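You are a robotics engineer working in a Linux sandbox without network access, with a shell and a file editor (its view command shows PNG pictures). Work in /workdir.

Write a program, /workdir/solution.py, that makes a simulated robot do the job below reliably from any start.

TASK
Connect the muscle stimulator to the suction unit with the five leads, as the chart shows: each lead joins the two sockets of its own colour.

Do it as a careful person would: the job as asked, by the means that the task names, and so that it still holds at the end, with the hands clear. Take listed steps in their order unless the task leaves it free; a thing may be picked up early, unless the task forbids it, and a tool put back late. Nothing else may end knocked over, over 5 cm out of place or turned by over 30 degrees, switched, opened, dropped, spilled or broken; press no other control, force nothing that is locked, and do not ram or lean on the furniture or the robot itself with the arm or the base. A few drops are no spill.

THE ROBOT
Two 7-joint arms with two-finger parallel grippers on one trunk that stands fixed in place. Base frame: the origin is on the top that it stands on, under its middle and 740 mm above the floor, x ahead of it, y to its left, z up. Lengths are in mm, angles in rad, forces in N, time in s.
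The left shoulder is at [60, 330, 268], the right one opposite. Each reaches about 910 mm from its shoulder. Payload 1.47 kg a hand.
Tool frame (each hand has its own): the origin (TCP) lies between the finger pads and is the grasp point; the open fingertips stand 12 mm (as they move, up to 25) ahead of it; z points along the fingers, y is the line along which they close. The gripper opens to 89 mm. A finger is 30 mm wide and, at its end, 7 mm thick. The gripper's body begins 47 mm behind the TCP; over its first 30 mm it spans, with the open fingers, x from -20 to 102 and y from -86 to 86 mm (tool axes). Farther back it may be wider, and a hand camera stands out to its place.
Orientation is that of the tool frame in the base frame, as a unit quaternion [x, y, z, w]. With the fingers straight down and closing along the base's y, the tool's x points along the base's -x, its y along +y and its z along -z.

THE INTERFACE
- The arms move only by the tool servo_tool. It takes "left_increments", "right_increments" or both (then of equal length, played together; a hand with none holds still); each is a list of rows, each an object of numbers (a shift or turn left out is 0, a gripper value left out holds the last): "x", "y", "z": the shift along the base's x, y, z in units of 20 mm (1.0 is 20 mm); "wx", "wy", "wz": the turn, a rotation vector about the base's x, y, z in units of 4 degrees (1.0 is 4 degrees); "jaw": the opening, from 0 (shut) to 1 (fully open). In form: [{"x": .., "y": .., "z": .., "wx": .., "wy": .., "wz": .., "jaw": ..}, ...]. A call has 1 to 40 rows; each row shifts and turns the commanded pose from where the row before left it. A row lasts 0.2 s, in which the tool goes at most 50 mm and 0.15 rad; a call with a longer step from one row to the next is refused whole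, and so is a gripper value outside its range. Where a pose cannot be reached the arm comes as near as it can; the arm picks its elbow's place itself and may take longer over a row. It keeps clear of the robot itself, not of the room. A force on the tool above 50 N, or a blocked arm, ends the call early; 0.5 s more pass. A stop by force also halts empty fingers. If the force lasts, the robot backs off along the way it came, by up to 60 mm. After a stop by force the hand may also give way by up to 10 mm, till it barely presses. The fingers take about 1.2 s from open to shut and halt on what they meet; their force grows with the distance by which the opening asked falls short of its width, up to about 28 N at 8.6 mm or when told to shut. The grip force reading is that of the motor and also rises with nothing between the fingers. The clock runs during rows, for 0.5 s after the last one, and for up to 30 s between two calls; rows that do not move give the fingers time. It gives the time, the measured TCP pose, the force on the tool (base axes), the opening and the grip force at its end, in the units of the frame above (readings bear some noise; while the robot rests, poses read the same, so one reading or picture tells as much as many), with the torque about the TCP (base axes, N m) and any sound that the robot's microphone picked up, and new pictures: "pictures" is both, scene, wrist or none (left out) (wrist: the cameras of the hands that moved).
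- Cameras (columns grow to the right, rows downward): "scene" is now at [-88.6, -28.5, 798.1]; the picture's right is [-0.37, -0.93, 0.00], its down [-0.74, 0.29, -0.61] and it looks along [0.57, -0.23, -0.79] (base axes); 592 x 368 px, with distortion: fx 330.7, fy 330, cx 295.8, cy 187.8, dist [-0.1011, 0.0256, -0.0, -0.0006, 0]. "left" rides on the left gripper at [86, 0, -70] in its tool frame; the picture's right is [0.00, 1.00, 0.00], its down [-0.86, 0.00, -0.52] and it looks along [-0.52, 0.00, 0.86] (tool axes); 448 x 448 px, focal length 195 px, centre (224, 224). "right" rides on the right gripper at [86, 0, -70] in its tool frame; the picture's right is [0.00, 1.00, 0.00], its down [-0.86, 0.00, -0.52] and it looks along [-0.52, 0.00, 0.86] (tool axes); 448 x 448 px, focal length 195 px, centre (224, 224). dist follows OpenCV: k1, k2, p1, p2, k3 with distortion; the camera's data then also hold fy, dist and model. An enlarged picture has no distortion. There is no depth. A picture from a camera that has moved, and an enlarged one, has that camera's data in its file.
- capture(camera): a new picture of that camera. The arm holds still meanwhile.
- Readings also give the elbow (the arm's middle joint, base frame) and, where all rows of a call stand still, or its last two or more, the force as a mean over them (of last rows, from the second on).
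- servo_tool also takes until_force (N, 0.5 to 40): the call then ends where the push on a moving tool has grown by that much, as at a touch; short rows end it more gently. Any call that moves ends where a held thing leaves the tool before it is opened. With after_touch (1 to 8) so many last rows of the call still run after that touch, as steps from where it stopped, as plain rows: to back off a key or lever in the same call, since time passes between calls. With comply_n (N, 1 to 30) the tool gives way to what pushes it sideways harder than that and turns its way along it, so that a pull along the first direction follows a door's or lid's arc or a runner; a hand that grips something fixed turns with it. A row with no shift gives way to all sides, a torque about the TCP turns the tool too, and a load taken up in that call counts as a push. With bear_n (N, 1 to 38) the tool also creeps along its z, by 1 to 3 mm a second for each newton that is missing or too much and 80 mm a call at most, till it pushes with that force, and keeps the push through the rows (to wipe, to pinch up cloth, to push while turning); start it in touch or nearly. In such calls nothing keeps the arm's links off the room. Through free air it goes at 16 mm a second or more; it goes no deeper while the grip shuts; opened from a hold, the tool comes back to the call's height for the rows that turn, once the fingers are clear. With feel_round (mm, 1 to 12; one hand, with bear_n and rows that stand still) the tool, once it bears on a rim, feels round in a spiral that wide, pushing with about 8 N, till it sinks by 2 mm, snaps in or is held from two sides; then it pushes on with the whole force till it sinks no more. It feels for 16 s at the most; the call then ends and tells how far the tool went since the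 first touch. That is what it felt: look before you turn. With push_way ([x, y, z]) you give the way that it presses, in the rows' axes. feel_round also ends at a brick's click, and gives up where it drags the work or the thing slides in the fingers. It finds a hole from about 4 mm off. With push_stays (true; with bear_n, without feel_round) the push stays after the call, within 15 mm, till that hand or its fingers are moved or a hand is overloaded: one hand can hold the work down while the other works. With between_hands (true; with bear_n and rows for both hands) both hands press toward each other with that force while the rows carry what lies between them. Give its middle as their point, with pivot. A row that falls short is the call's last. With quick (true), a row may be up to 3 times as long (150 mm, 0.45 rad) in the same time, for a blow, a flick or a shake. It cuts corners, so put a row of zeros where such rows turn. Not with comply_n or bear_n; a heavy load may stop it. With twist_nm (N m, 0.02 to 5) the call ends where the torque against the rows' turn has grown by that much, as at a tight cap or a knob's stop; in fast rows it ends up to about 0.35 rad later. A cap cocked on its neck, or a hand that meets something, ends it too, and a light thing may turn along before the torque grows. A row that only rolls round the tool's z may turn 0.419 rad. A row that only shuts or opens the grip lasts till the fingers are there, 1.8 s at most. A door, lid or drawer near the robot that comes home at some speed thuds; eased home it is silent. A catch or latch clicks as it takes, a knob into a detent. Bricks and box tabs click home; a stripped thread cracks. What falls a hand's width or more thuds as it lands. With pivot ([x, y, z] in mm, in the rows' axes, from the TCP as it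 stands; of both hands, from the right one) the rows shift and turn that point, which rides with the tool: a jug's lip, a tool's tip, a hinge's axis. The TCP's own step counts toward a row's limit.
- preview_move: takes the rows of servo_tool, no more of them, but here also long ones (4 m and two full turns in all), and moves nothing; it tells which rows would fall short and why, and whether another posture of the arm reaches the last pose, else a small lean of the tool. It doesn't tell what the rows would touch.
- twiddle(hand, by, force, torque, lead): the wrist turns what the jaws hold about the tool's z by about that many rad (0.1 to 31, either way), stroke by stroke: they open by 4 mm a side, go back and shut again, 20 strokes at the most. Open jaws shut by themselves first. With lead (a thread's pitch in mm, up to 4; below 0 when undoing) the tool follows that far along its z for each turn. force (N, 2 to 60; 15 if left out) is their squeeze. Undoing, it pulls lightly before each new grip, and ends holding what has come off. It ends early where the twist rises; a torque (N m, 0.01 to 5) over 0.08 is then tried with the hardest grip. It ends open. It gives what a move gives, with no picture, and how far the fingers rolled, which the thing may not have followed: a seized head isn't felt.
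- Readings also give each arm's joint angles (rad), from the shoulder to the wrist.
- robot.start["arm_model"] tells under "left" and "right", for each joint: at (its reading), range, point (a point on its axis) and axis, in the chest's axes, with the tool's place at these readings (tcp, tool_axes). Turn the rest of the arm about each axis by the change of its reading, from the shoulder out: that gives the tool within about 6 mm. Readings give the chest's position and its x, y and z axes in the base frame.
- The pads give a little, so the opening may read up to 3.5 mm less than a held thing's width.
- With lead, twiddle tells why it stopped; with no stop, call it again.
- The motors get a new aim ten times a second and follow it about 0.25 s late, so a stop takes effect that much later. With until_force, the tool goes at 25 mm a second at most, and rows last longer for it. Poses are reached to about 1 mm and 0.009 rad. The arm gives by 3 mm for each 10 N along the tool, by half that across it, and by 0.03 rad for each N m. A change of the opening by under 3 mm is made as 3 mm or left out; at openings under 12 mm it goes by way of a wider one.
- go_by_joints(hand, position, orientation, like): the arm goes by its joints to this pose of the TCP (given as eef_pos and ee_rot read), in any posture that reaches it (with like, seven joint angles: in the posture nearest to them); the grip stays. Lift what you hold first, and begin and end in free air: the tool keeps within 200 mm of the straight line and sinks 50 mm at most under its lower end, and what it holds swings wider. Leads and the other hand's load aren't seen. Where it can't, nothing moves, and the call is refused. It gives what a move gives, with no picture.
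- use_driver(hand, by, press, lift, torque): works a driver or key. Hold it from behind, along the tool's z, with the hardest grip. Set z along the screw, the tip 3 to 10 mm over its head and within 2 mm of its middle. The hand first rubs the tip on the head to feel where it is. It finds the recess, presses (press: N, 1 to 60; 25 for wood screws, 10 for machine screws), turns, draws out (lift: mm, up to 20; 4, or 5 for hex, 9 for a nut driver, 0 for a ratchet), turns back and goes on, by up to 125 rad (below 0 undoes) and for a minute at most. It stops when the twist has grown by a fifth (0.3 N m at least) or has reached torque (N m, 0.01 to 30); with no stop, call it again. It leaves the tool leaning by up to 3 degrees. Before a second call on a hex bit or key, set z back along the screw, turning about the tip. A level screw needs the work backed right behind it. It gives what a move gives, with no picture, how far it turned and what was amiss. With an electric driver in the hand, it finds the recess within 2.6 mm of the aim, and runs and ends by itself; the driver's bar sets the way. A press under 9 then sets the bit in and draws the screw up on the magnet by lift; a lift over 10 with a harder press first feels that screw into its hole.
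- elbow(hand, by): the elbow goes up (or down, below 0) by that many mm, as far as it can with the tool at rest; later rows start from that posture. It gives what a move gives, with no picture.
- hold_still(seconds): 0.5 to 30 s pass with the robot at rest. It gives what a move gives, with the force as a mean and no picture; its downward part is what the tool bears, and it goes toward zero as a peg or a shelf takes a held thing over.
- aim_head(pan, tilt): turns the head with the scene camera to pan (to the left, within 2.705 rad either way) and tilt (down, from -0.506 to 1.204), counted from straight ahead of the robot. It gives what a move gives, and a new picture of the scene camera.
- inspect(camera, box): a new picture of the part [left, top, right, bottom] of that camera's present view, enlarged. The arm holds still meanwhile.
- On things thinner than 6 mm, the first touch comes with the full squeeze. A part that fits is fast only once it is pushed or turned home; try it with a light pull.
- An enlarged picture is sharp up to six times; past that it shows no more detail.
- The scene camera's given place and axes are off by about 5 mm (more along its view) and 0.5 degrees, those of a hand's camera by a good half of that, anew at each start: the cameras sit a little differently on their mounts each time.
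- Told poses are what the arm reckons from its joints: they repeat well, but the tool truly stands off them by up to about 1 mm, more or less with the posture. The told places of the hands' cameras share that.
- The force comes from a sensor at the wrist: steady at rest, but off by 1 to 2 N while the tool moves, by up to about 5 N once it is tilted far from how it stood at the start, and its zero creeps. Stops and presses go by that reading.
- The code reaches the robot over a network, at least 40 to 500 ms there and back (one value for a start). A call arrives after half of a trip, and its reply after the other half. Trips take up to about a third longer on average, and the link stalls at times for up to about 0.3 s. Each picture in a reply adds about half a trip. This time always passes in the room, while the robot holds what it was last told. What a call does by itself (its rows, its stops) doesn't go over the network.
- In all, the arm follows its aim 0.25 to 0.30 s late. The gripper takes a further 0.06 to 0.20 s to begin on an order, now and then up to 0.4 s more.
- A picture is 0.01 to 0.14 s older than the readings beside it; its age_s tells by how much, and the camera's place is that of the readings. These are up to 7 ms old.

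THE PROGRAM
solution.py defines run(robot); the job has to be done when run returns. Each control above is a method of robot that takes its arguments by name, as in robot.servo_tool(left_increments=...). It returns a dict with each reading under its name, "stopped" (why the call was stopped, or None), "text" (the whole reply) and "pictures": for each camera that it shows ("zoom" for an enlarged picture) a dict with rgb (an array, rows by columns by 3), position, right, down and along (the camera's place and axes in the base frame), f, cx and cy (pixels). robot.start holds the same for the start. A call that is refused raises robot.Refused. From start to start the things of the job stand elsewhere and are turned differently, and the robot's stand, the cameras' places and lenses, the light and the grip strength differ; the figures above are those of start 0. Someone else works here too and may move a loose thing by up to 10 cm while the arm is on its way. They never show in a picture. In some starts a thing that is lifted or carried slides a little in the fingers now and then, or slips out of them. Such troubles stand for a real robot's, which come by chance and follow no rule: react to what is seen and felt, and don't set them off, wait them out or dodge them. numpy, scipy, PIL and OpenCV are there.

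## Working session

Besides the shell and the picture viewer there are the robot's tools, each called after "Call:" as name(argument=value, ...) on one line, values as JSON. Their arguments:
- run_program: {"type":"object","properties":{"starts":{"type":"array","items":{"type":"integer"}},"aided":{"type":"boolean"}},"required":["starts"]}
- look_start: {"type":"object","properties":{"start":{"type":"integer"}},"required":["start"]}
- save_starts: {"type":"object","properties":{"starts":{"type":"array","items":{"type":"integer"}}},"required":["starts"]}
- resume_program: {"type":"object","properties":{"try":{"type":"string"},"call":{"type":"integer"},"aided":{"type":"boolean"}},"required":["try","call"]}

Start 0 reads:
t: 0.0
left_eef_pos: [344.0, 405.1, 382.2]
left_ee_rot: [-0.001, 1.0, -0.001, 0.0]
left_contact_force: [0.0, 0.0, 0.0]
left_ft_torque: [0.0, 0.0, 0.0]
left_width: 88.8
left_grip_force: 0.1
left_joint angles: [1.314, -1.148, -0.681, 2.053, -0.691, 2.025, -2.496]
left_elbow: [28.0, 580.9, 425.0]
right_eef_pos: [354.4, -533.9, 367.0]
right_ee_rot: [0.0, 1.0, 0.0, 0.0]
right_contact_force: [0.0, 0.0, 0.0]
right_ft_torque: [0.0, 0.0, 0.0]
right_width: 88.8
right_grip_force: 0.0
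right_joint angles: [-0.953, -0.415, 0.267, 2.03, 0.106, 1.513, 2.428]
right_elbow: [30.0, -264.0, 556.8]
chest position: [-0.1, 0.1, 268.1]
chest axes: [[1.0, -0.0002, 0.0], [0.0002, 1.0, 0.0], [0.0, 0.0, 1.0]]
head pan, tilt: [-0.379, 0.916]
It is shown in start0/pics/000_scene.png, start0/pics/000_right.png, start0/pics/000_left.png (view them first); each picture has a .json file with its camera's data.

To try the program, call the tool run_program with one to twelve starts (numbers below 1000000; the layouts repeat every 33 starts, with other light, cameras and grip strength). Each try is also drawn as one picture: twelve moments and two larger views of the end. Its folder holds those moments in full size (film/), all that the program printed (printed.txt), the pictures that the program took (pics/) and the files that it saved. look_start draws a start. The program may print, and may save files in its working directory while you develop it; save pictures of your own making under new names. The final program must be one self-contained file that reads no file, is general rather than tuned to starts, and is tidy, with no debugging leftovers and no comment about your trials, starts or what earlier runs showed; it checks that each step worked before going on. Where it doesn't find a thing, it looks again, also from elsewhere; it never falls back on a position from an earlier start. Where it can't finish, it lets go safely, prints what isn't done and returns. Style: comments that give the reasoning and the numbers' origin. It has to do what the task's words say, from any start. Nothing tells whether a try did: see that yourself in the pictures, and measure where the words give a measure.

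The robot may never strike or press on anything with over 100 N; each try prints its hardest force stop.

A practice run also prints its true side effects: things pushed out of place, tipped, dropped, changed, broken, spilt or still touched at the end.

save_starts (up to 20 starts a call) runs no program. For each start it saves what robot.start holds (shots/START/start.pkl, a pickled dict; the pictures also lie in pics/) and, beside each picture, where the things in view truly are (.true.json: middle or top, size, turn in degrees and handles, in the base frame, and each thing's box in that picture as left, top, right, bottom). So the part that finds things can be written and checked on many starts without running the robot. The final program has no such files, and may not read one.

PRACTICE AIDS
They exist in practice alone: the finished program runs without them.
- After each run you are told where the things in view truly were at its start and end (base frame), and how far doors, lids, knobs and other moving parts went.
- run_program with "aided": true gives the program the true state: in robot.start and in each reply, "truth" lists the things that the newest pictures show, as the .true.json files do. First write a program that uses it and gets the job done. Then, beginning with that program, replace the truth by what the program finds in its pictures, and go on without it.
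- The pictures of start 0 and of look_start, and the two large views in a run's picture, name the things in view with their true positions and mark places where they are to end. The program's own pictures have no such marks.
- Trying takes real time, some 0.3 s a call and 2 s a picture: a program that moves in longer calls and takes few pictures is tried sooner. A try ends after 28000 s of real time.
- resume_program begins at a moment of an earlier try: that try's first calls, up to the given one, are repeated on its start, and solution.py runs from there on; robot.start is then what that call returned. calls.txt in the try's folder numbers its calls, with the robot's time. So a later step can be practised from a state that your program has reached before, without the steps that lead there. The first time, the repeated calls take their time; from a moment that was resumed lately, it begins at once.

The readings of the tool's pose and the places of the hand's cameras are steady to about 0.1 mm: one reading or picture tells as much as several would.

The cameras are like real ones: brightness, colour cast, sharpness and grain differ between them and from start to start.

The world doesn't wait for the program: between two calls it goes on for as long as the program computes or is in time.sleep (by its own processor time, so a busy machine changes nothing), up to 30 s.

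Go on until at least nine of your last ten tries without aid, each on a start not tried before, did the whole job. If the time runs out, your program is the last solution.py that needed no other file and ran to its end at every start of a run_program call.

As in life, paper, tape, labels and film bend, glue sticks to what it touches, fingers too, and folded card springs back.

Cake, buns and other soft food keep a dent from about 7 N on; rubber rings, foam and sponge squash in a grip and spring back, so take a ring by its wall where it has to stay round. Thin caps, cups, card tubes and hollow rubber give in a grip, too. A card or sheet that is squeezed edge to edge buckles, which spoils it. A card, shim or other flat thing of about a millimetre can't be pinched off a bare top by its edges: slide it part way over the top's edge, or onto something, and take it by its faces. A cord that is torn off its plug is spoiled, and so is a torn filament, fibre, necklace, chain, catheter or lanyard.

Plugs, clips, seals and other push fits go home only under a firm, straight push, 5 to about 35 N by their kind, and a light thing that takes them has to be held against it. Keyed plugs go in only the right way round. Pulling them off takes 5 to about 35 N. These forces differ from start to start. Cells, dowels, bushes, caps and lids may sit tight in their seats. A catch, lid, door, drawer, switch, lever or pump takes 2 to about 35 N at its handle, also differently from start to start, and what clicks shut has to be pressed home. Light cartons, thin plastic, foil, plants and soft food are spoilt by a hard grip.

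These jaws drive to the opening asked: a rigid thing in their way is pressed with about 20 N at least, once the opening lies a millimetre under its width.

```bash
cd /workdir; ls -laR . | head -50; cat start0/pics/*.json; nproc; free -g; python3 -c "import cv2, scipy, numpy; print(cv2.__version__, scipy.__version__, numpy.__version__)"
```

```text
.:
total 16
drwxr-xr-x  4 agent agent 4096 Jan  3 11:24 .
drwxr-xr-x 22 root  root  4096 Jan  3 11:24 ..
drwxr-xr-x  2 agent agent 4096 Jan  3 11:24 pics
drwxr-xr-x  3 agent agent 4096 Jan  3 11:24 start0

./pics:
total 8
drwxr-xr-x 2 agent agent 4096 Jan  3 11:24 .
drwxr-xr-x 4 agent agent 4096 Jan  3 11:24 ..

./start0:
total 12
drwxr-xr-x 3 agent agent 4096 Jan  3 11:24 .
drwxr-xr-x 4 agent agent 4096 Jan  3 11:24 ..
drwxr-xr-x 2 agent agent 4096 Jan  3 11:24 pics

./start0/pics:
total 948
drwxr-xr-x 2 agent agent   4096 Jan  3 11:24 .
drwxr-xr-x 3 agent agent   4096 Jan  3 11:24 ..
-rw-r--r-- 1 agent agent    194 Jan  1  1970 000_left.json
-rw-r--r-- 1 agent agent 278559 Jan  1  1970 000_left.png
-rw-r--r-- 1 agent agent    195 Jan  1  1970 000_right.json
-rw-r--r-- 1 agent agent 315368 Jan  1  1970 000_right.png
-rw-r--r-- 1 agent agent    273 Jan  1  1970 000_scene.json
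-rw-r--r-- 1 agent agent 351506 Jan  1  1970 000_scene.png
{"position": [258.0, 404.6, 452.3], "right": [-0.0023, 1.0, -0.0024], "down": [0.8561, 0.0032, 0.5168], "along": [0.5168, -0.0009, -0.8561], "f": 195.3, "cx": 224.0, "cy": 224.0, "age_s": 0.091}{"position": [266.9, -533.4, 437.0], "right": [-0.0006, 1.0, -0.0005], "down": [0.8561, 0.0008, 0.5169], "along": [0.5169, -0.0001, -0.8561], "f": 195.3, "cx": 224.0, "cy": 224.0, "age_s": 0.094}{"position": [-88.6, -28.5, 798.1], "right": [-0.3703, -0.9289, 0.0], "down": [-0.7365, 0.2936, -0.6094], "along": [0.5661, -0.2256, -0.7929], "f": 330.7, "cx": 295.8, "cy": 187.8, "fy": 330.0, "dist": [-0.1011, 0.0256, -0.0, -0.0006, 0], "model": "radial", "age_s": 0.091}2
               total        used        free      shared  buff/cache   available
Mem:               3           0           3           0           0           3
Swap:              0           0           0
4.12.0 1.16.1 2.3.5
```

View /workdir/start0/pics/000_scene.png

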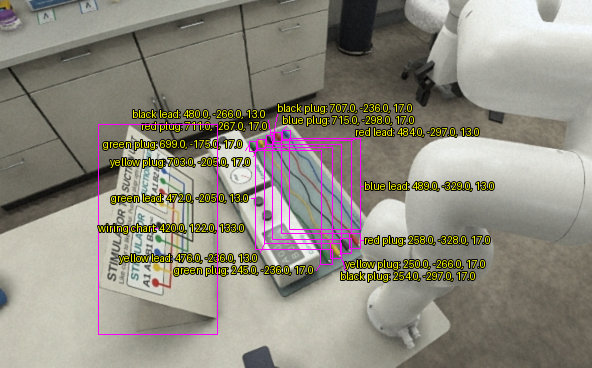

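View /workdir/start0/pics/000_right.png

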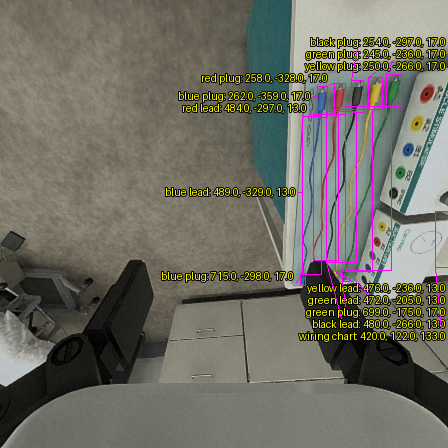

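View /workdir/start0/pics/000_left.png

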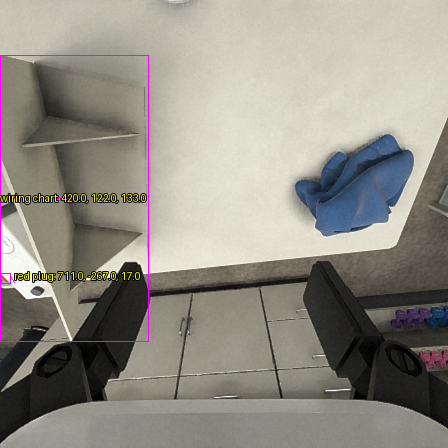

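Call:
save_starts(starts=[0,1,2,3,4,5,6,7,8,9,10,11,12,13,14,15,16,17,18,19])

```text
shots/0: start.pkl, pics/000_scene.true.json, pics/000_right.true.json, pics/000_left.true.json
shots/1: start.pkl, pics/000_scene.true.json, pics/000_right.true.json, pics/000_left.true.json
shots/2: start.pkl, pics/000_scene.true.json, pics/000_right.true.json, pics/000_left.true.json
shots/3: start.pkl, pics/000_scene.true.json, pics/000_right.true.json, pics/000_left.true.json
shots/4: start.pkl, pics/000_scene.true.json, pics/000_right.true.json, pics/000_left.true.json
shots/5: start.pkl, pics/000_scene.true.json, pics/000_right.true.json, pics/000_left.true.json
shots/6: start.pkl, pics/000_scene.true.json, pics/000_right.true.json, pics/000_left.true.json
shots/7: start.pkl, pics/000_scene.true.json, pics/000_right.true.json, pics/000_left.true.json
shots/8: start.pkl, pics/000_scene.true.json, pics/000_right.true.json, pics/000_left.true.json
shots/9: start.pkl, pics/000_scene.true.json, pics/000_right.true.json, pics/000_left.true.json
shots/10: start.pkl, pics/000_scene.true.json, pics/000_right.true.json, pics/000_left.true.json
shots/11: start.pkl, pics/000_scene.true.json, pics/000_right.true.json, pics/000_left.true.json
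shots/12: start.pkl, pics/000_scene.true.json, pics/000_right.true.json, pics/000_left.true.json
shots/13: start.pkl, pics/000_scene.true.json, pics/000_right.true.json, pics/000_left.true.json
shots/14: start.pkl, pics/000_scene.true.json, pics/000_right.true.json, pics/000_left.true.json
shots/15: start.pkl, pics/000_scene.true.json, pics/000_right.true.json, pics/000_left.true.json
shots/16: start.pkl, pics/000_scene.true.json, pics/000_right.true.json, pics/000_left.true.json
shots/17: start.pkl, pics/000_scene.true.json, pics/000_right.true.json, pics/000_left.true.json
shots/18: start.pkl, pics/000_scene.true.json, pics/000_right.true.json, pics/000_left.true.json
shots/19: start.pkl, pics/000_scene.true.json, pics/000_right.true.json, pics/000_left.true.json
```

Call:
look_start(start=1)

```text
t: 0.0
left_eef_pos: [390.4, -35.9, 333.0]
left_ee_rot: [-0.001, 1.0, 0.001, 0.0]
left_contact_force: [0.0, 0.0, 0.0]
left_ft_torque: [0.0, 0.0, 0.0]
left_width: 88.8
left_grip_force: 0.0
left_joint angles: [0.737, 0.049, 0.105, 1.681, -0.005, 1.412, -2.3]
left_elbow: [105.9, 280.9, 558.1]
right_eef_pos: [186.7, -710.0, 383.2]
right_ee_rot: [0.0, 1.0, 0.0, 0.0]
right_contact_force: [0.0, 0.0, 0.0]
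right_ft_torque: [0.0, 0.0, 0.0]
right_width: 88.8
right_grip_force: 0.3
right_joint angles: [-1.185, -0.248, -0.054, 1.854, -0.014, 1.534, 1.904]
right_elbow: [50.0, -311.8, 565.0]
chest position: [0.1, -0.1, 267.9]
chest axes: [[1.0, 0.0002, 0.0], [-0.0002, 1.0, 0.0], [0.0, 0.0, 1.0]]
head pan, tilt: [-0.92, 0.918]
pictures: runs/002_start1/pics/000_scene.png, runs/002_start1/pics/000_right.png, runs/002_start1/pics/000_left.png
```

Call:
save_starts(starts=[20,21,22,23,24,25,26,27,28,29,30,31,32])

```text
shots/20: start.pkl, pics/000_scene.true.json, pics/000_right.true.json, pics/000_left.true.json
shots/21: start.pkl, pics/000_scene.true.json, pics/000_right.true.json, pics/000_left.true.json
shots/22: start.pkl, pics/000_scene.true.json, pics/000_right.true.json, pics/000_left.true.json
shots/23: start.pkl, pics/000_scene.true.json, pics/000_right.true.json, pics/000_left.true.json
shots/24: start.pkl, pics/000_scene.true.json, pics/000_right.true.json, pics/000_left.true.json
shots/25: start.pkl, pics/000_scene.true.json, pics/000_right.true.json, pics/000_left.true.json
shots/26: start.pkl, pics/000_scene.true.json, pics/000_right.true.json, pics/000_left.true.json
shots/27: start.pkl, pics/000_scene.true.json, pics/000_right.true.json, pics/000_left.true.json
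shots/28: start.pkl, pics/000_scene.true.json, pics/000_right.true.json, pics/000_left.true.json
shots/29: start.pkl, pics/000_scene.true.json, pics/000_right.true.json, pics/000_left.true.json
shots/30: start.pkl, pics/000_scene.true.json, pics/000_right.true.json, pics/000_left.true.json
shots/31: start.pkl, pics/000_scene.true.json, pics/000_right.true.json, pics/000_left.true.json
shots/32: start.pkl, pics/000_scene.true.json, pics/000_right.true.json, pics/000_left.true.json
```

```bash
cd /workdir; ls shots/0 shots/0/pics; cat shots/0/pics/000_scene.true.json; echo; python3 -c "
import pickle
s=pickle.load(open('shots/0/start.pkl','rb'))
for k,v in s.items():
    if k=='pictures':
        for c,p in v.items(): print(c,{a:(b if a!='rgb' else b.shape) for a,b in p.items()})
    else: print(k,v)
"
```

```text
shots/0:
pics
start.pkl

shots/0/pics:
000_left.json
000_left.png
000_left.true.json
000_right.json
000_right.png
000_right.true.json
000_scene.json
000_scene.png
000_scene.true.json
{"time_s": 0.0, "things": [{"name": "red lead", "centre": [484.0, -297.0, 13.0], "corners": [[279.0, -325.0, 17.0], [690.0, -270.0, 17.0], [690.0, -270.0, 17.0], [279.0, -325.0, 17.0]], "top_z": 17.0, "box": [281, 140, 351, 233]}, {"name": "red plug", "centre": [258.0, -328.0, 17.0], "size": [14.0, 14.0, 48.0], "yaw": 98.0, "tilt": 90, "foot_top_z": [10.0, 24.0], "box": [349, 233, 360, 248]}, {"name": "red plug", "centre": [711.0, -267.0, 17.0], "size": [14.0, 14.0, 48.0], "yaw": 99.0, "tilt": 90, "foot_top_z": [10.0, 24.0], "box": [274, 132, 281, 141]}, {"name": "yellow lead", "centre": [476.0, -236.0, 13.0], "corners": [[271.0, -264.0, 17.0], [681.0, -208.0, 17.0], [681.0, -208.0, 17.0], [271.0, -264.0, 17.0]], "top_z": 17.0, "box": [264, 147, 332, 243]}, {"name": "yellow plug",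 "centre": [250.0, -266.0, 17.0], "size": [14.0, 14.0, 48.0], "yaw": 98.0, "tilt": 90, "foot_top_z": [10.0, 24.0], "box": [330, 243, 341, 258]}, {"name": "yellow plug", "centre": [703.0, -205.0, 17.0], "size": [14.0, 14.0, 48.0], "yaw": -83.0, "tilt": 90, "foot_top_z": [10.0, 24.0], "box": [257, 139, 265, 148]}, {"name": "blue lead", "centre": [489.0, -329.0, 13.0], "corners": [[283.0, -356.0, 17.0], [694.0, -300.0, 17.0], [694.0, -300.0, 17.0], [283.0, -356.0, 17.0]], "top_z": 17.0, "box": [289, 138, 360, 229]}, {"name": "blue plug", "centre": [262.0, -359.0, 17.0], "size": [14.0, 14.0, 48.0], "yaw": 100.0, "tilt": 90, "foot_top_z": [10.0, 24.0]}, {"name": "blue plug", "centre": [715.0, -298.0, 17.0], "size": [14.0, 14.0, 48.0], "yaw": -83.0, "tilt": 90, "foot_top_z": [10.0, 24.0], "box": [282, 130, 290, 139]}, {"name": "green lead", "centre": [472.0, -205.0, 13.0], "corners": [[267.0, -233.0, 17.0], [677.0, -178.0, 17.0], [677.0, -178.0, 17.0], [267.0, -233.0, 17.0]], "top_z": 17.0, "box": [255, 150, 321, 249]}, {"name": "green plug", "centre": [245.0, -236.0, 17.0], "size": [14.0, 14.0, 48.0], "yaw": 98.0, "tilt": 90, "foot_top_z": [10.0, 24.0], "box": [320, 249, 332, 264]}, {"name": "green plug", "centre": [699.0, -175.0, 17.0], "size": [14.0, 14.0, 48.0], "yaw": -83.0, "tilt": 90, "foot_top_z": [10.0, 24.0], "box": [249, 141, 256, 151]}, {"name": "black lead", "centre": [480.0, -266.0, 13.0], "corners": [[275.0, -294.0, 17.0], [686.0, -239.0, 17.0], [686.0, -239.0, 17.0], [275.0, -294.0, 17.0]], "top_z": 17.0, "box": [272, 144, 341, 239]}, {"name": "black plug", "centre": [254.0, -297.0, 17.0], "size": [14.0, 14.0, 48.0], "yaw": 101.0, "tilt": 90, "foot_top_z": [10.0, 24.0], "box": [340, 238, 351, 253]}, {"name": "black plug", "centre": [707.0, -236.0, 17.0], "size":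 [14.0, 14.0, 48.0], "yaw": -83.0, "tilt": 90, "foot_top_z": [10.0, 24.0], "box": [266, 135, 273, 144]}, {"name": "wiring chart", "centre": [420.0, 122.0, 133.0], "size": [420.0, 193.0, 265.0], "yaw": -11.0, "tilt": 0, "foot_top_z": [0.0, 265.0], "box": [98, 124, 217, 334]}]}
stopped None
text t: 0.0
left_eef_pos: [344.0, 405.1, 382.2]
left_ee_rot: [-0.001, 1.0, -0.001, 0.0]
left_contact_force: [0.0, 0.0, 0.0]
left_ft_torque: [0.0, 0.0, 0.0]
left_width: 88.8
left_grip_force: 0.1
left_joint angles: [1.314, -1.148, -0.681, 2.053, -0.691, 2.025, -2.496]
left_elbow: [28.0, 580.9, 425.0]
right_eef_pos: [354.4, -533.9, 367.0]
right_ee_rot: [0.0, 1.0, 0.0, 0.0]
right_contact_force: [0.0, 0.0, 0.0]
right_ft_torque: [0.0, 0.0, 0.0]
right_width: 88.8
right_grip_force: 0.0
right_joint angles: [-0.953, -0.415, 0.267, 2.03, 0.106, 1.513, 2.428]
right_elbow: [30.0, -264.0, 556.8]
chest position: [-0.1, 0.1, 268.1]
chest axes: [[1.0, -0.0002, 0.0], [0.0002, 1.0, 0.0], [0.0, 0.0, 1.0]]
head pan, tilt: [-0.379, 0.916]
t 0.0
left_eef_pos [344.0, 405.1, 382.2]
left_ee_rot [-0.001, 1.0, -0.001, 0.0]
left_contact_force [0.0, 0.0, 0.0]
left_ft_torque [0.0, 0.0, 0.0]
left_width 88.8
left_grip_force 0.1
left_joint angles [1.314, -1.148, -0.681, 2.053, -0.691, 2.025, -2.496]
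left_elbow [28.0, 580.9, 425.0]
right_eef_pos [354.4, -533.9, 367.0]
right_ee_rot [0.0, 1.0, 0.0, 0.0]
right_contact_force [0.0, 0.0, 0.0]
right_ft_torque [0.0, 0.0, 0.0]
right_width 88.8
right_grip_force 0.0
right_joint angles [-0.953, -0.415, 0.267, 2.03, 0.106, 1.513, 2.428]
right_elbow [30.0, -264.0, 556.8]
chest position [-0.1, 0.1, 268.1]
chest axes [[1.0, -0.0002, 0.0], [0.0002, 1.0, 0.0], [0.0, 0.0, 1.0]]
head pan, tilt [-0.379, 0.916]
scene {'position': array([-88.6, -28.5, 798.1]), 'right': array([-0.3703, -0.9289,  0.    ]), 'down': array([-0.7365,  0.2936, -0.6094]), 'along': array([ 0.5661, -0.2256, -0.7929]), 'f': 330.7, 'cx': 295.8, 'cy': 187.8, 'fy': 330.0, 'dist': array([-0.1011,  0.0256, -0.    , -0.0006,  0.    ]), 'model': 'radial', 'age_s': 0.091, 'rgb': (368, 592, 3)}
right {'position': array([ 266.9, -533.4,  437. ]), 'right': array([-6.e-04,  1.e+00, -5.e-04]), 'down': array([8.561e-01, 8.000e-04, 5.169e-01]), 'along': array([ 5.169e-01, -1.000e-04, -8.561e-01]), 'f': 195.3, 'cx': 224.0, 'cy': 224.0, 'age_s': 0.094, 'rgb': (448, 448, 3)}
left {'position': array([258. , 404.6, 452.3]), 'right': array([-0.0023,  1.    , -0.0024]), 'down': array([0.8561, 0.0032, 0.5168]), 'along': array([ 0.5168, -0.0009, -0.8561]), 'f': 195.3, 'cx': 224.0, 'cy': 224.0, 'age_s': 0.091, 'rgb': (448, 448, 3)}
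arm_model {'left': {'at': [1.31406, -1.14895, -0.68085, 2.05251, -0.69167, 2.02441, -2.49512], 'range': [[-3.05433, 3.05433], [-2.02458, 2.05949], [-3.05433, 3.05433], [-0.05236, 3.15905], [-3.05433, 3.05433], [-1.65806, 3.10669], [-3.05433, 3.05433]], 'point': [[60.0, 330.0, 0.0], [60.0, 330.0, 0.0], [-7.9, 588.5, 120.0], [28.3, 580.8, 157.2], [283.3, 451.2, 361.0], [283.3, 451.2, 361.0], [343.9, 405.3, 264.1]], 'axis': [[0.0, 0.0, -1.0], [0.9672, 0.2539, 0.0], [0.2316, -0.8824, -0.4095], [0.6861, 0.4466, -0.5742], [-0.7185, 0.5399, -0.4386], [0.6012, 0.7991, -0.0013], [0.0004, 0.0013, 1.0]], 'slides': [False, False, False, False, False, False, False], 'tcp': [343.9, 405.1, 114.3], 'tool_axes': [[-1.0, -0.0014, 0.0004], [-0.0014, 1.0, -0.0013], [-0.0004, -0.0013, -1.0]]}, 'right': {'at': [-0.95365, -0.41452, 0.26738, 2.02999, 0.10699, 1.5139, 2.42793], 'range': [[-3.05433, 3.05433], [-2.02458, 2.05949], [-3.05433, 3.05433], [-0.05236, 3.15905], [-3.05433, 3.05433], [-1.65806, 3.10669], [-3.05433, 3.05433]], 'point': [[60.0, -330.0, 0.0], [60.0, -330.0, 0.0], [-8.3, -233.7, 268.2], [29.8, -263.5, 288.6], [297.0, -484.1, 345.9], [297.0, -484.1, 345.9], [354.4, -533.9, 248.8]], 'axis': [[0.0, 0.0, 1.0], [0.8156, 0.5787, 0.0], [-0.2331, 0.3285, 0.9153], [0.6466, 0.7554, -0.1064], [0.7544, -0.6539, -0.0574], [0.655, 0.7557, 0.0001], [-0.0003, 0.0004, -1.0]], 'slides': [False, False, False, False, False, False, False], 'tcp': [354.3, -533.8, 99.0], 'tool_axes': [[-1.0, 0.0004, 0.0003], [0.0004, 1.0, 0.0004], [-0.0003, 0.0004, -1.0]]}}
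```

View /workdir/runs/002_start1/pics/000_scene.png

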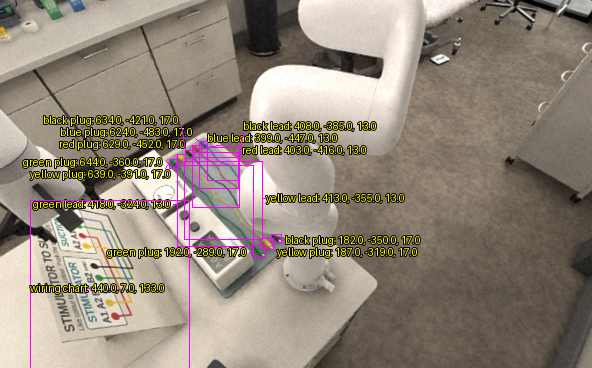

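```bash
cd /workdir; mkdir -p v; cat > sheet.py <<'E'
import pickle, numpy as np, cv2, json
from PIL import Image
S=[pickle.load(open(f'shots/{i}/start.pkl','rb')) for i in range(33)]
for k in range(3):
    ims=[]
    for i in range(k*12,k*12+12):
        if i<33:
            im=S[i]['pictures']['scene']['rgb'].copy(); cv2.putText(im,str(i),(5,25),0,0.9,(255,0,0),2)
        else: im=np.zeros_like(ims[0])
        ims.append(im)
    Image.fromarray(np.vstack([np.hstack(ims[r*3:r*3+3]) for r in range(4)])).save(f'v/sheet{k}.png')
for i in range(33):
    T={}
    for c in ['scene','left','right']:
        for t in json.load(open(f'shots/{i}/pics/000_{c}.true.json'))['things']:
            T[(t['name'],tuple(t['centre']))]=t
    s=S[i]
    leads=sorted([(t['centre'],t['name'][:3]) for t in T.values() if 'lead' in t['name']],key=lambda a:a[0][1])
    ch=[(t['centre'],t['yaw']) for t in T.values() if 'chart' in t['name']]
    l=[t for t in T.values() if 'lead' in t['name']][0]
    d=np.array(l['corners'][1])-np.array(l['corners'][0])
    print(i,'L',s['left_eef_pos'],'R',s['right_eef_pos'],'mid',np.mean([a[0] for a in leads],0).round(),'ang',round(np.degrees(np.arctan2(d[1],d[0]))),round(np.linalg.norm(d)),[a[1] for a in leads],ch,set(t['name'] for t in T.values() if 'lead' not in t['name'] and 'plug' not in t['name']), s['chest position'])
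E
python3 sheet.py
```

```text
0 L [344.0, 405.1, 382.2] R [354.4, -533.9, 367.0] mid [ 480. -267.   13.] ang 8 415 ['blu', 'red', 'bla', 'yel', 'gre'] [([420.0, 122.0, 133.0], -11.0)] {'wiring chart'} [-0.1, 0.1, 268.1]
1 L [390.4, -35.9, 333.0] R [186.7, -710.0, 383.2] mid [ 408. -385.   13.] ang -9 414 ['blu', 'red', 'bla', 'yel', 'gre'] [([440.0, 7.0, 133.0], -14.0)] {'wiring chart'} [0.1, -0.1, 267.9]
2 L [462.4, -19.9, 331.4] R [68.1, -730.4, 381.3] mid [ 429. -380.   13.] ang -7 414 ['blu', 'red', 'bla', 'yel', 'gre'] [([433.0, 13.0, 133.0], -17.0)] {'wiring chart'} [-0.0, -0.1, 268.0]
3 L [454.8, -88.4, 293.7] R [67.2, -730.5, 309.2] mid [ 452. -402.   13.] ang 0 414 ['blu', 'red', 'bla', 'yel', 'gre'] [([487.0, -58.0, 133.0], -1.0)] {'wiring chart'} [-0.1, 0.1, 268.1]
4 L [461.8, 28.7, 387.0] R [411.8, -490.7, 309.1] mid [ 472. -220.   13.] ang 13 414 ['blu', 'red', 'bla', 'yel', 'gre'] [([401.0, 113.0, 133.0], 15.0)] {'wiring chart'} [0.2, -0.1, 268.1]
5 L [316.8, -49.6, 395.0] R [69.2, -730.1, 318.8] mid [ 409. -446.   13.] ang -8 414 ['blu', 'red', 'bla', 'yel', 'gre'] [([479.0, -113.0, 133.0], -10.0)] {'wiring chart'} [-0.2, 0.1, 267.8]
6 L [391.9, -6.7, 376.2] R [401.6, -464.2, 284.4] mid [ 542. -329.   13.] ang 14 414 ['blu', 'red', 'bla', 'yel', 'gre'] [([406.0, 16.0, 133.0], 8.0)] {'muscle stimulator', 'wiring chart'} [-0.0, 0.1, 267.8]
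7 L [462.3, 13.3, 311.1] R [407.3, -404.4, 359.3] mid [ 484. -252.   13.] ang 12 414 ['blu', 'red', 'bla', 'yel', 'gre'] [([439.0, 116.0, 133.0], 25.0)] {'wiring chart'} [0.0, -0.1, 268.0]
8 L [462.1, -17.7, 363.8] R [68.8, -730.2, 377.0] mid [ 484. -357.   13.] ang 10 414 ['blu', 'red', 'bla', 'yel', 'gre'] [([424.0, 1.0, 133.0], 12.0)] {'suction unit', 'wiring chart'} [-0.0, -0.0, 268.0]
9 L [447.9, 429.2, 313.2] R [451.1, -476.3, 327.0] mid [ 468. -277.   13.] ang 13 414 ['blu', 'red', 'bla', 'yel', 'gre'] [] {'electrotherapy board'} [-0.1, -0.0, 268.1]
10 L [461.7, 31.6, 365.3] R [398.7, -409.8, 380.3] mid [ 490. -224.   13.] ang 0 0 ['blu', 'red', 'bla', 'yel', 'gre'] [([430.0, 147.0, 133.0], 19.0)] {'muscle stimulator', 'wiring chart'} [-0.1, 0.1, 268.0]
11 L [461.9, -28.7, 319.9] R [378.6, -440.2, 390.4] mid [ 516. -287.   13.] ang 12 415 ['blu', 'red', 'bla', 'yel', 'gre'] [([431.0, 84.0, 133.0], 10.0)] {'muscle stimulator', 'wiring chart'} [-0.1, -0.1, 268.0]
12 L [446.4, 435.7, 326.2] R [390.0, -406.8, 340.4] mid [ 496. -274.   13.] ang 14 413 ['blu', 'red', 'bla', 'yel', 'gre'] [] {'muscle stimulator'} [0.0, -0.0, 268.1]
13 L [454.8, -84.6, 297.6] R [186.5, -710.2, 303.0] mid [ 421. -367.   13.] ang 0 0 ['blu', 'red', 'bla', 'yel', 'gre'] [([460.0, -25.0, 133.0], -10.0)] {'wiring chart'} [-0.0, 0.0, 268.1]
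14 L [383.9, -77.1, 354.3] R [186.5, -709.9, 307.4] mid [ 408. -365.   13.] ang -9 414 ['blu', 'red', 'bla', 'yel', 'gre'] [([482.0, -30.0, 133.0], -8.0)] {'wiring chart'} [0.2, -0.0, 268.1]
15 L [387.7, -56.7, 311.9] R [385.7, -496.3, 337.3] mid [ 491. -301.   13.] ang 7 414 ['blu', 'red', 'bla', 'yel', 'gre'] [([431.0, 75.0, 133.0], 15.0)] {'muscle stimulator', 'suction unit', 'wiring chart'} [0.1, -0.2, 267.9]
16 L [462.1, -21.5, 300.9] R [434.1, -330.1, 300.1] mid [ 498. -248.   13.] ang 8 414 ['blu', 'red', 'bla', 'yel', 'gre'] [([404.0, 152.0, 133.0], 1.0)] {'wiring chart'} [-0.1, -0.0, 268.0]
17 L [462.1, -22.5, 285.0] R [404.0, -497.9, 284.9] mid [ 488. -252.   13.] ang 15 415 ['blu', 'red', 'bla', 'yel', 'gre'] [([448.0, 103.0, 133.0], 11.0)] {'wiring chart'} [0.1, 0.2, 268.1]
18 L [388.3, -51.7, 319.3] R [419.7, -517.7, 319.0] mid [ 473. -323.   13.] ang 3 413 ['blu', 'red', 'bla', 'yel', 'gre'] [([477.0, 33.0, 133.0], 1.0)] {'wiring chart'} [0.0, 0.1, 268.0]
19 L [389.7, -38.3, 332.4] R [369.4, -523.6, 303.9] mid [ 412. -273.   13.] ang 1 414 ['blu', 'red', 'bla', 'yel', 'gre'] [([388.0, 103.0, 133.0], -13.0)] {'wiring chart'} [-0.1, 0.0, 267.9]
20 L [343.9, 405.0, 395.5] R [382.8, -514.0, 340.9] mid [ 499. -278.   13.] ang 5 414 ['blu', 'red', 'bla', 'yel', 'gre'] [] set() [0.1, -0.2, 268.0]
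21 L [390.0, -39.3, 296.6] R [186.1, -710.3, 377.9] mid [ 482. -332.   13.] ang 5 415 ['blu', 'red', 'bla', 'yel', 'gre'] [([463.0, 29.0, 133.0], 14.0)] {'muscle stimulator', 'suction unit', 'wiring chart', 'electrotherapy board'} [-0.1, 0.0, 268.0]
22 L [462.9, -5.3, 374.4] R [373.4, -391.2, 371.3] mid [ 473. -278.   13.] ang 11 414 ['blu', 'red', 'bla', 'yel', 'gre'] [([434.0, 87.0, 133.0], 22.0)] {'wiring chart'} [-0.2, -0.0, 267.9]
23 L [390.2, -33.9, 309.9] R [358.2, -485.2, 379.5] mid [ 447. -281.   13.] ang 1 414 ['blu', 'red', 'bla', 'yel', 'gre'] [([437.0, 97.0, 133.0], 0.0)] {'wiring chart'} [0.1, -0.0, 268.0]
24 L [462.3, -10.2, 357.4] R [319.0, -435.4, 386.0] mid [ 475. -247.   13.] ang 13 414 ['blu', 'red', 'bla', 'yel', 'gre'] [([410.0, 104.0, 133.0], 13.0)] {'wiring chart'} [0.0, -0.2, 268.1]
25 L [388.6, -48.6, 320.5] R [67.9, -730.7, 330.1] mid [ 484. -364.   13.] ang 8 414 ['blu', 'red', 'bla', 'yel', 'gre'] [([393.0, -24.0, 133.0], 12.0)] {'muscle stimulator', 'wiring chart'} [-0.0, -0.0, 267.9]
26 L [462.0, -25.6, 311.2] R [453.1, -478.0, 333.0] mid [ 499. -310.   13.] ang 8 414 ['blu', 'red', 'bla', 'yel', 'gre'] [([452.0, 27.0, 133.0], 6.0)] {'wiring chart'} [-0.0, 0.1, 268.0]
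27 L [385.2, -69.4, 343.3] R [459.2, -473.0, 350.7] mid [ 425. -345.   13.] ang 1 414 ['blu', 'red', 'bla', 'yel', 'gre'] [([378.0, -1.0, 133.0], 1.0)] {'wiring chart'} [-0.0, -0.1, 267.9]
28 L [461.9, 23.9, 374.0] R [453.8, -448.1, 389.3] mid [ 470. -201.   13.] ang 10 414 ['blu', 'red', 'bla', 'yel', 'gre'] [([372.0, 132.0, 133.0], 14.0)] {'wiring chart'} [-0.1, -0.1, 267.9]
29 L [319.7, -26.0, 394.4] R [423.5, -481.1, 292.3] mid [ 618. -342.   13.] ang 35 414 ['blu', 'red', 'bla', 'yel', 'gre'] [([387.0, -21.0, 133.0], 15.0)] {'muscle stimulator', 'wiring chart'} [0.0, 0.1, 268.0]
30 L [388.9, -46.5, 329.6] R [404.3, -447.9, 385.3] mid [ 507. -312.   13.] ang 0 0 ['blu', 'red', 'bla', 'yel', 'gre'] [([419.0, 67.0, 133.0], 0.0)] {'wiring chart'} [-0.0, 0.2, 267.9]
31 L [462.5, 1.0, 362.0] R [318.8, -391.8, 387.4] mid [ 478. -226.   13.] ang 8 414 ['blu', 'red', 'bla', 'yel', 'gre'] [([482.0, 123.0, 133.0], 3.0)] {'wiring chart'} [0.1, -0.0, 267.8]
32 L [547.4, 34.0, 288.3] R [422.6, -303.0, 318.6] mid [ 502. -168.   13.] ang 15 414 ['blu', 'red', 'bla', 'yel', 'gre'] [] {'suction unit'} [-0.1, -0.2, 268.0]
```

View /workdir/v/sheet0.png

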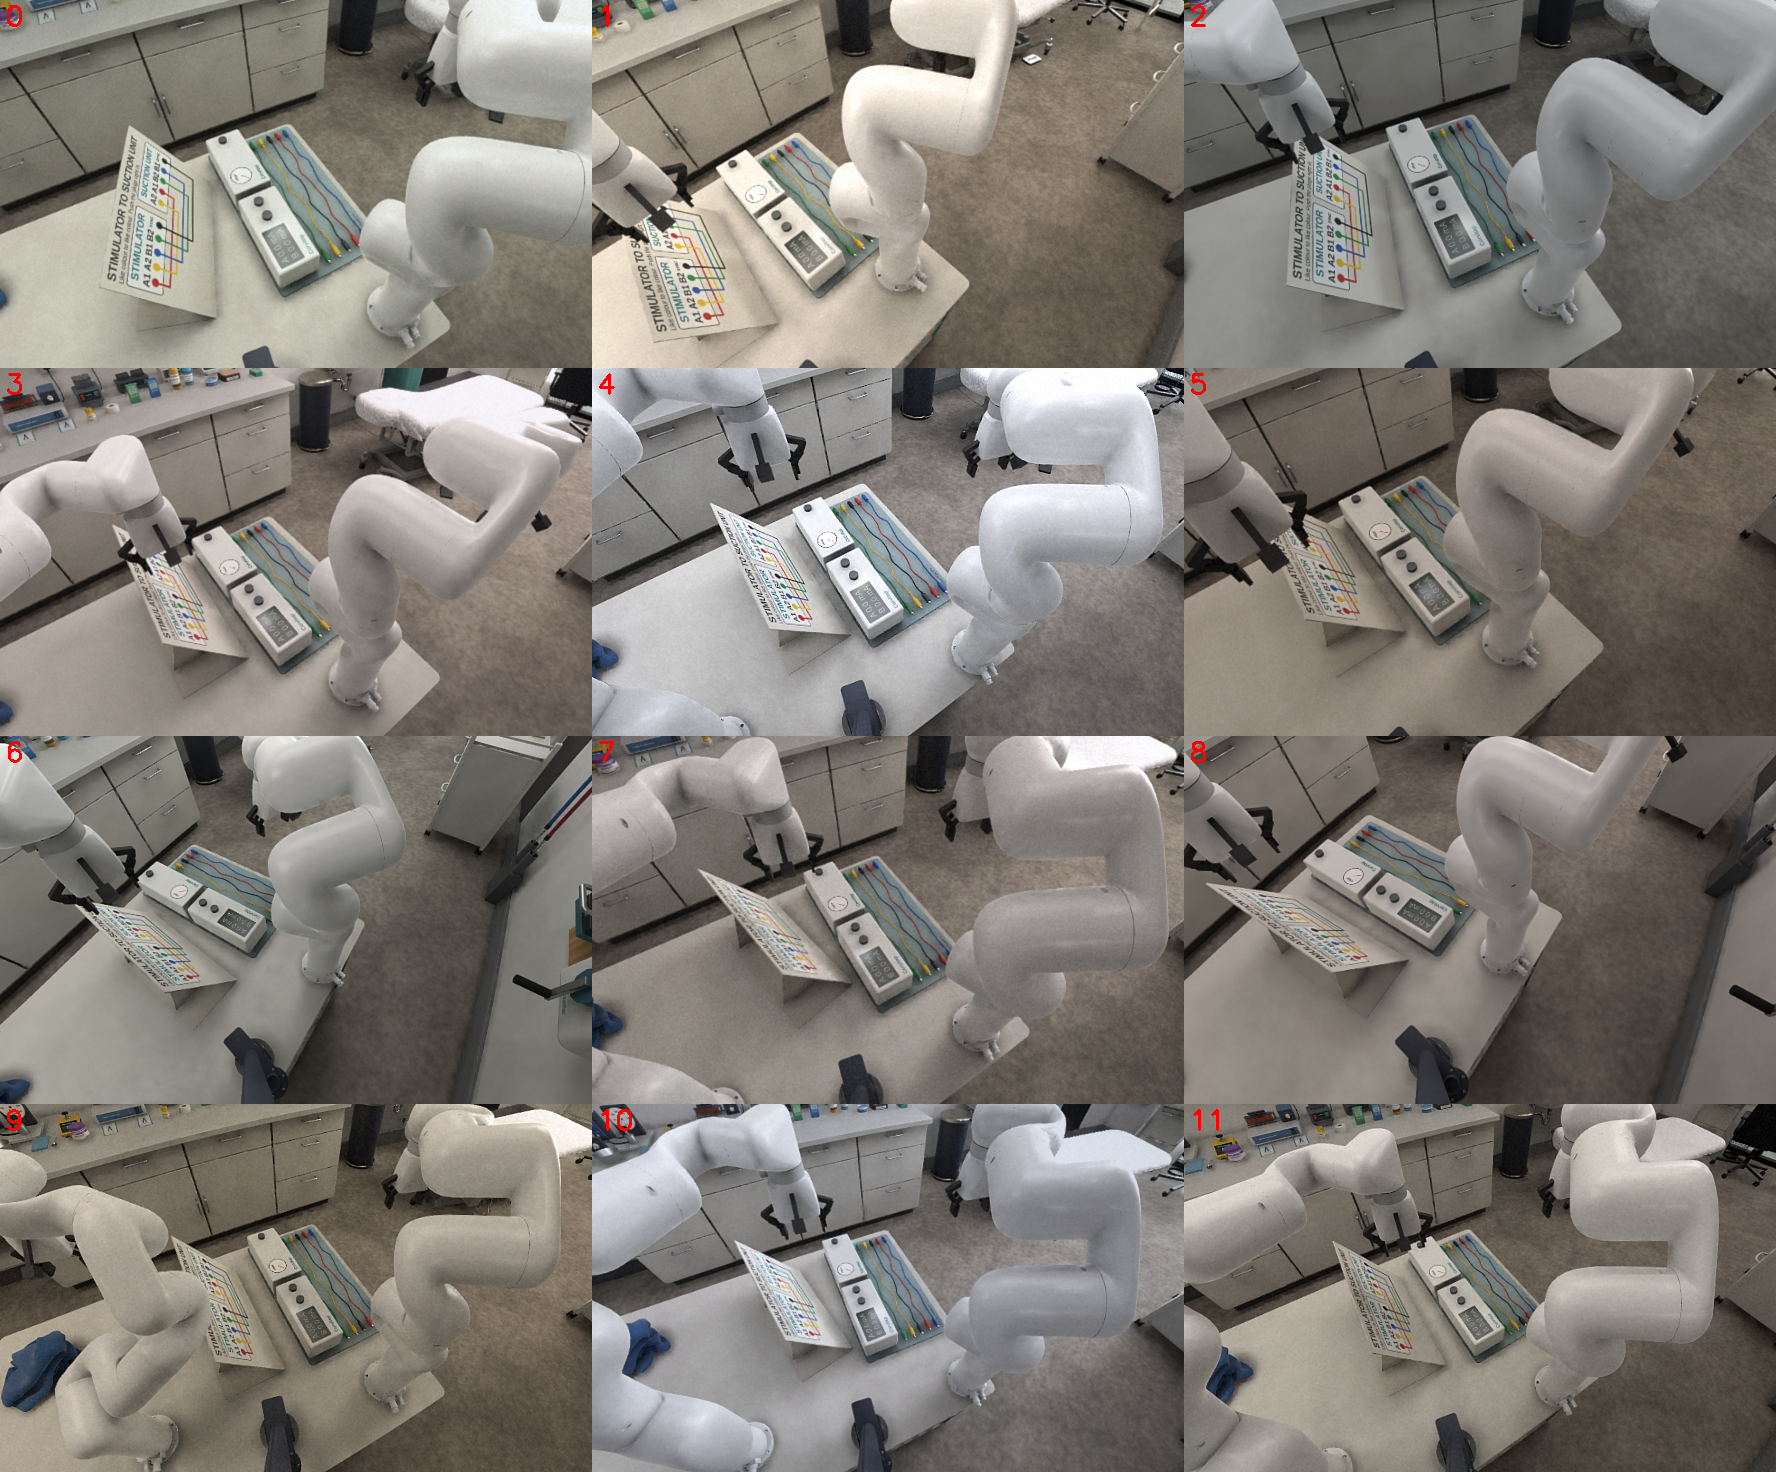

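```bash
cd /workdir; python3 - <<'E'
import json
for i in range(33):
    for c in ['scene','left','right']:
        for t in json.load(open(f'shots/{i}/pics/000_{c}.true.json'))['things']:
            if 'lead' not in t['name'] and 'plug' not in t['name'] and 'chart' not in t['name']:
                print(i,c,t)
import pickle, numpy as np, cv2
from PIL import Image
S=[pickle.load(open(f'shots/{i}/start.pkl','rb')) for i in range(33)]
ims=[]
for i in [0,4,6,7,9,10,11,12,16,22,29,32]:
    im=S[i]['pictures']['right']['rgb'].copy(); cv2.putText(im,str(i),(5,25),0,0.9,(255,0,0),2); ims.append(im)
Image.fromarray(np.vstack([np.hstack(ims[r*4:r*4+4]) for r in range(3)])).save(f'v/sheetR.png')
E
```

```text
6 scene {'name': 'muscle stimulator', 'centre': [379.0, -215.0, 59.0], 'size': [240.0, 110.0, 97.0], 'yaw': 14.0, 'tilt': 0, 'foot_top_z': [10.0, 107.0], 'box': [188, 152, 267, 217]}
6 left {'name': 'muscle stimulator', 'centre': [379.0, -215.0, 59.0], 'size': [240.0, 110.0, 97.0], 'yaw': 14.0, 'tilt': 0, 'foot_top_z': [10.0, 107.0], 'box': [27, 57, 170, 219]}
6 right {'name': 'muscle stimulator', 'centre': [379.0, -215.0, 59.0], 'size': [240.0, 110.0, 97.0], 'yaw': 14.0, 'tilt': 0, 'foot_top_z': [10.0, 107.0], 'box': [336, 43, 448, 240]}
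8 scene {'name': 'suction unit', 'centre': [585.0, -186.0, 59.0], 'size': [240.0, 110.0, 97.0], 'yaw': 10.0, 'tilt': 0, 'foot_top_z': [10.0, 107.0], 'box': [118, 102, 200, 172]}
8 left {'name': 'suction unit', 'centre': [585.0, -186.0, 59.0], 'size': [240.0, 110.0, 97.0], 'yaw': 10.0, 'tilt': 0, 'foot_top_z': [10.0, 107.0], 'box': [88, 156, 187, 270]}
8 right {'name': 'suction unit', 'centre': [585.0, -186.0, 59.0], 'size': [240.0, 110.0, 97.0], 'yaw': 10.0, 'tilt': 0, 'foot_top_z': [10.0, 107.0], 'box': [361, 286, 428, 348]}
9 scene {'name': 'electrotherapy board', 'centre': [455.0, -218.0, 5.0], 'size': [540.0, 300.0, 10.0], 'yaw': 13.0, 'tilt': 0, 'foot_top_z': [0.0, 10.0], 'box': [247, 122, 379, 261]}
9 left {'name': 'electrotherapy board', 'centre': [455.0, -218.0, 5.0], 'size': [540.0, 300.0, 10.0], 'yaw': 13.0, 'tilt': 0, 'foot_top_z': [0.0, 10.0], 'box': [20, 240, 42, 263]}
9 right {'name': 'electrotherapy board', 'centre': [455.0, -218.0, 5.0], 'size': [540.0, 300.0, 10.0], 'yaw': 13.0, 'tilt': 0, 'foot_top_z': [0.0, 10.0], 'box': [264, 0, 409, 272]}
10 scene {'name': 'muscle stimulator', 'centre': [344.0, -90.0, 59.0], 'size': [240.0, 110.0, 97.0], 'yaw': 6.0, 'tilt': 0, 'foot_top_z': [10.0, 107.0], 'box': [249, 175, 306, 252]}
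10 left {'name': 'muscle stimulator', 'centre': [344.0, -90.0, 59.0], 'size': [240.0, 110.0, 97.0], 'yaw': 6.0, 'tilt': 0, 'foot_top_z': [10.0, 107.0], 'box': [73, 0, 197, 165]}
10 right {'name': 'muscle stimulator', 'centre': [344.0, -90.0, 59.0], 'size': [240.0, 110.0, 97.0], 'yaw': 6.0, 'tilt': 0, 'foot_top_z': [10.0, 107.0], 'box': [346, 30, 448, 198]}
11 scene {'name': 'muscle stimulator', 'centre': [358.0, -166.0, 59.0], 'size': [240.0, 110.0, 97.0], 'yaw': 12.0, 'tilt': 0, 'foot_top_z': [10.0, 107.0], 'box': [253, 174, 320, 252]}
11 left {'name': 'muscle stimulator', 'centre': [358.0, -166.0, 59.0], 'size': [240.0, 110.0, 97.0], 'yaw': 12.0, 'tilt': 0, 'foot_top_z': [10.0, 107.0], 'box': [28, 0, 191, 187]}
11 right {'name': 'muscle stimulator', 'centre': [358.0, -166.0, 59.0], 'size': [240.0, 110.0, 97.0], 'yaw': 12.0, 'tilt': 0, 'foot_top_z': [10.0, 107.0], 'box': [323, 56, 429, 211]}
12 scene {'name': 'muscle stimulator', 'centre': [334.0, -159.0, 59.0], 'size': [240.0, 110.0, 97.0], 'yaw': 14.0, 'tilt': 0, 'foot_top_z': [10.0, 107.0], 'box': [217, 148, 301, 233]}
12 left {'name': 'muscle stimulator', 'centre': [334.0, -159.0, 59.0], 'size': [240.0, 110.0, 97.0], 'yaw': 14.0, 'tilt': 0, 'foot_top_z': [10.0, 107.0]}
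12 right {'name': 'muscle stimulator', 'centre': [334.0, -159.0, 59.0], 'size': [240.0, 110.0, 97.0], 'yaw': 14.0, 'tilt': 0, 'foot_top_z': [10.0, 107.0], 'box': [331, 2, 448, 207]}
15 scene {'name': 'muscle stimulator', 'centre': [342.0, -169.0, 59.0], 'size': [240.0, 110.0, 97.0], 'yaw': 7.0, 'tilt': 0, 'foot_top_z': [10.0, 107.0], 'box': [271, 169, 332, 245]}
15 scene {'name': 'suction unit', 'centre': [600.0, -136.0, 59.0], 'size': [240.0, 110.0, 97.0], 'yaw': 7.0, 'tilt': 0, 'foot_top_z': [10.0, 107.0], 'box': [251, 126, 297, 186]}
15 left {'name': 'muscle stimulator', 'centre': [342.0, -169.0, 59.0], 'size': [240.0, 110.0, 97.0], 'yaw': 7.0, 'tilt': 0, 'foot_top_z': [10.0, 107.0], 'box': [55, 9, 201, 219]}
15 left {'name': 'suction unit', 'centre': [600.0, -136.0, 59.0], 'size': [240.0, 110.0, 97.0], 'yaw': 7.0, 'tilt': 0, 'foot_top_z': [10.0, 107.0], 'box': [140, 204, 220, 313]}
15 right {'name': 'muscle stimulator', 'centre': [342.0, -169.0, 59.0], 'size': [240.0, 110.0, 97.0], 'yaw': 7.0, 'tilt': 0, 'foot_top_z': [10.0, 107.0], 'box': [359, 38, 448, 214]}
15 right {'name': 'suction unit', 'centre': [600.0, -136.0, 59.0], 'size': [240.0, 110.0, 97.0], 'yaw': 7.0, 'tilt': 0, 'foot_top_z': [10.0, 107.0], 'box': [338, 206, 441, 306]}
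21 scene {'name': 'muscle stimulator', 'centre': [339.0, -194.0, 59.0], 'size': [240.0, 110.0, 97.0], 'yaw': 5.0, 'tilt': 0, 'foot_top_z': [10.0, 107.0], 'box': [246, 178, 311, 254]}
21 scene {'name': 'suction unit', 'centre': [598.0, -171.0, 59.0], 'size': [240.0, 110.0, 97.0], 'yaw': 5.0, 'tilt': 0, 'foot_top_z': [10.0, 107.0], 'box': [223, 136, 270, 199]}
21 scene {'name': 'electrotherapy board', 'centre': [477.0, -272.0, 5.0], 'size': [540.0, 300.0, 10.0], 'yaw': 5.0, 'tilt': 0, 'foot_top_z': [0.0, 10.0], 'box': [221, 134, 338, 261]}
21 left {'name': 'muscle stimulator', 'centre': [339.0, -194.0, 59.0], 'size': [240.0, 110.0, 97.0], 'yaw': 5.0, 'tilt': 0, 'foot_top_z': [10.0, 107.0], 'box': [9, 3, 177, 220]}
21 left {'name': 'suction unit', 'centre': [598.0, -171.0, 59.0], 'size': [240.0, 110.0, 97.0], 'yaw': 5.0, 'tilt': 0, 'foot_top_z': [10.0, 107.0], 'box': [109, 207, 198, 318]}
21 left {'name': 'electrotherapy board', 'centre': [477.0, -272.0, 5.0], 'size': [540.0, 300.0, 10.0], 'yaw': 5.0, 'tilt': 0, 'foot_top_z': [0.0, 10.0], 'box': [0, 10, 202, 298]}
21 right {'name': 'muscle stimulator', 'centre': [339.0, -194.0, 59.0], 'size': [240.0, 110.0, 97.0], 'yaw': 5.0, 'tilt': 0, 'foot_top_z': [10.0, 107.0], 'box': [389, 170, 448, 273]}
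21 right {'name': 'suction unit', 'centre': [598.0, -171.0, 59.0], 'size': [240.0, 110.0, 97.0], 'yaw': 5.0, 'tilt': 0, 'foot_top_z': [10.0, 107.0], 'box': [363, 259, 448, 332]}
21 right {'name': 'electrotherapy board', 'centre': [477.0, -272.0, 5.0], 'size': [540.0, 300.0, 10.0], 'yaw': 5.0, 'tilt': 0, 'foot_top_z': [0.0, 10.0], 'box': [318, 159, 448, 313]}
25 scene {'name': 'muscle stimulator', 'centre': [333.0, -235.0, 59.0], 'size': [240.0, 110.0, 97.0], 'yaw': 8.0, 'tilt': 0, 'foot_top_z': [10.0, 107.0], 'box': [238, 177, 319, 263]}
25 left {'name': 'muscle stimulator', 'centre': [333.0, -235.0, 59.0], 'size': [240.0, 110.0, 97.0], 'yaw': 8.0, 'tilt': 0, 'foot_top_z': [10.0, 107.0], 'box': [0, 5, 167, 211]}
25 right {'name': 'muscle stimulator', 'centre': [333.0, -235.0, 59.0], 'size': [240.0, 110.0, 97.0], 'yaw': 8.0, 'tilt': 0, 'foot_top_z': [10.0, 107.0], 'box': [381, 223, 448, 320]}
29 scene {'name': 'muscle stimulator', 'centre': [425.0, -294.0, 59.0], 'size': [240.0, 110.0, 97.0], 'yaw': 35.0, 'tilt': 0, 'foot_top_z': [10.0, 107.0], 'box': [226, 195, 314, 262]}
29 left {'name': 'muscle stimulator', 'centre': [425.0, -294.0, 59.0], 'size': [240.0, 110.0, 97.0], 'yaw': 35.0, 'tilt': 0, 'foot_top_z': [10.0, 107.0], 'box': [31, 141, 164, 256]}
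29 right {'name': 'muscle stimulator', 'centre': [425.0, -294.0, 59.0], 'size': [240.0, 110.0, 97.0], 'yaw': 35.0, 'tilt': 0, 'foot_top_z': [10.0, 107.0], 'box': [272, 62, 412, 248]}
32 scene {'name': 'suction unit', 'centre': [589.0, 10.0, 59.0], 'size': [240.0, 110.0, 97.0], 'yaw': 15.0, 'tilt': 0, 'foot_top_z': [10.0, 107.0], 'box': [183, 133, 246, 205]}
32 left {'name': 'suction unit', 'centre': [589.0, 10.0, 59.0], 'size': [240.0, 110.0, 97.0], 'yaw': 15.0, 'tilt': 0, 'foot_top_z': [10.0, 107.0], 'box': [139, 107, 254, 266]}
32 right {'name': 'suction unit', 'centre': [589.0, 10.0, 59.0], 'size': [240.0, 110.0, 97.0], 'yaw': 15.0, 'tilt': 0, 'foot_top_z': [10.0, 107.0], 'box': [335, 188, 427, 298]}
```

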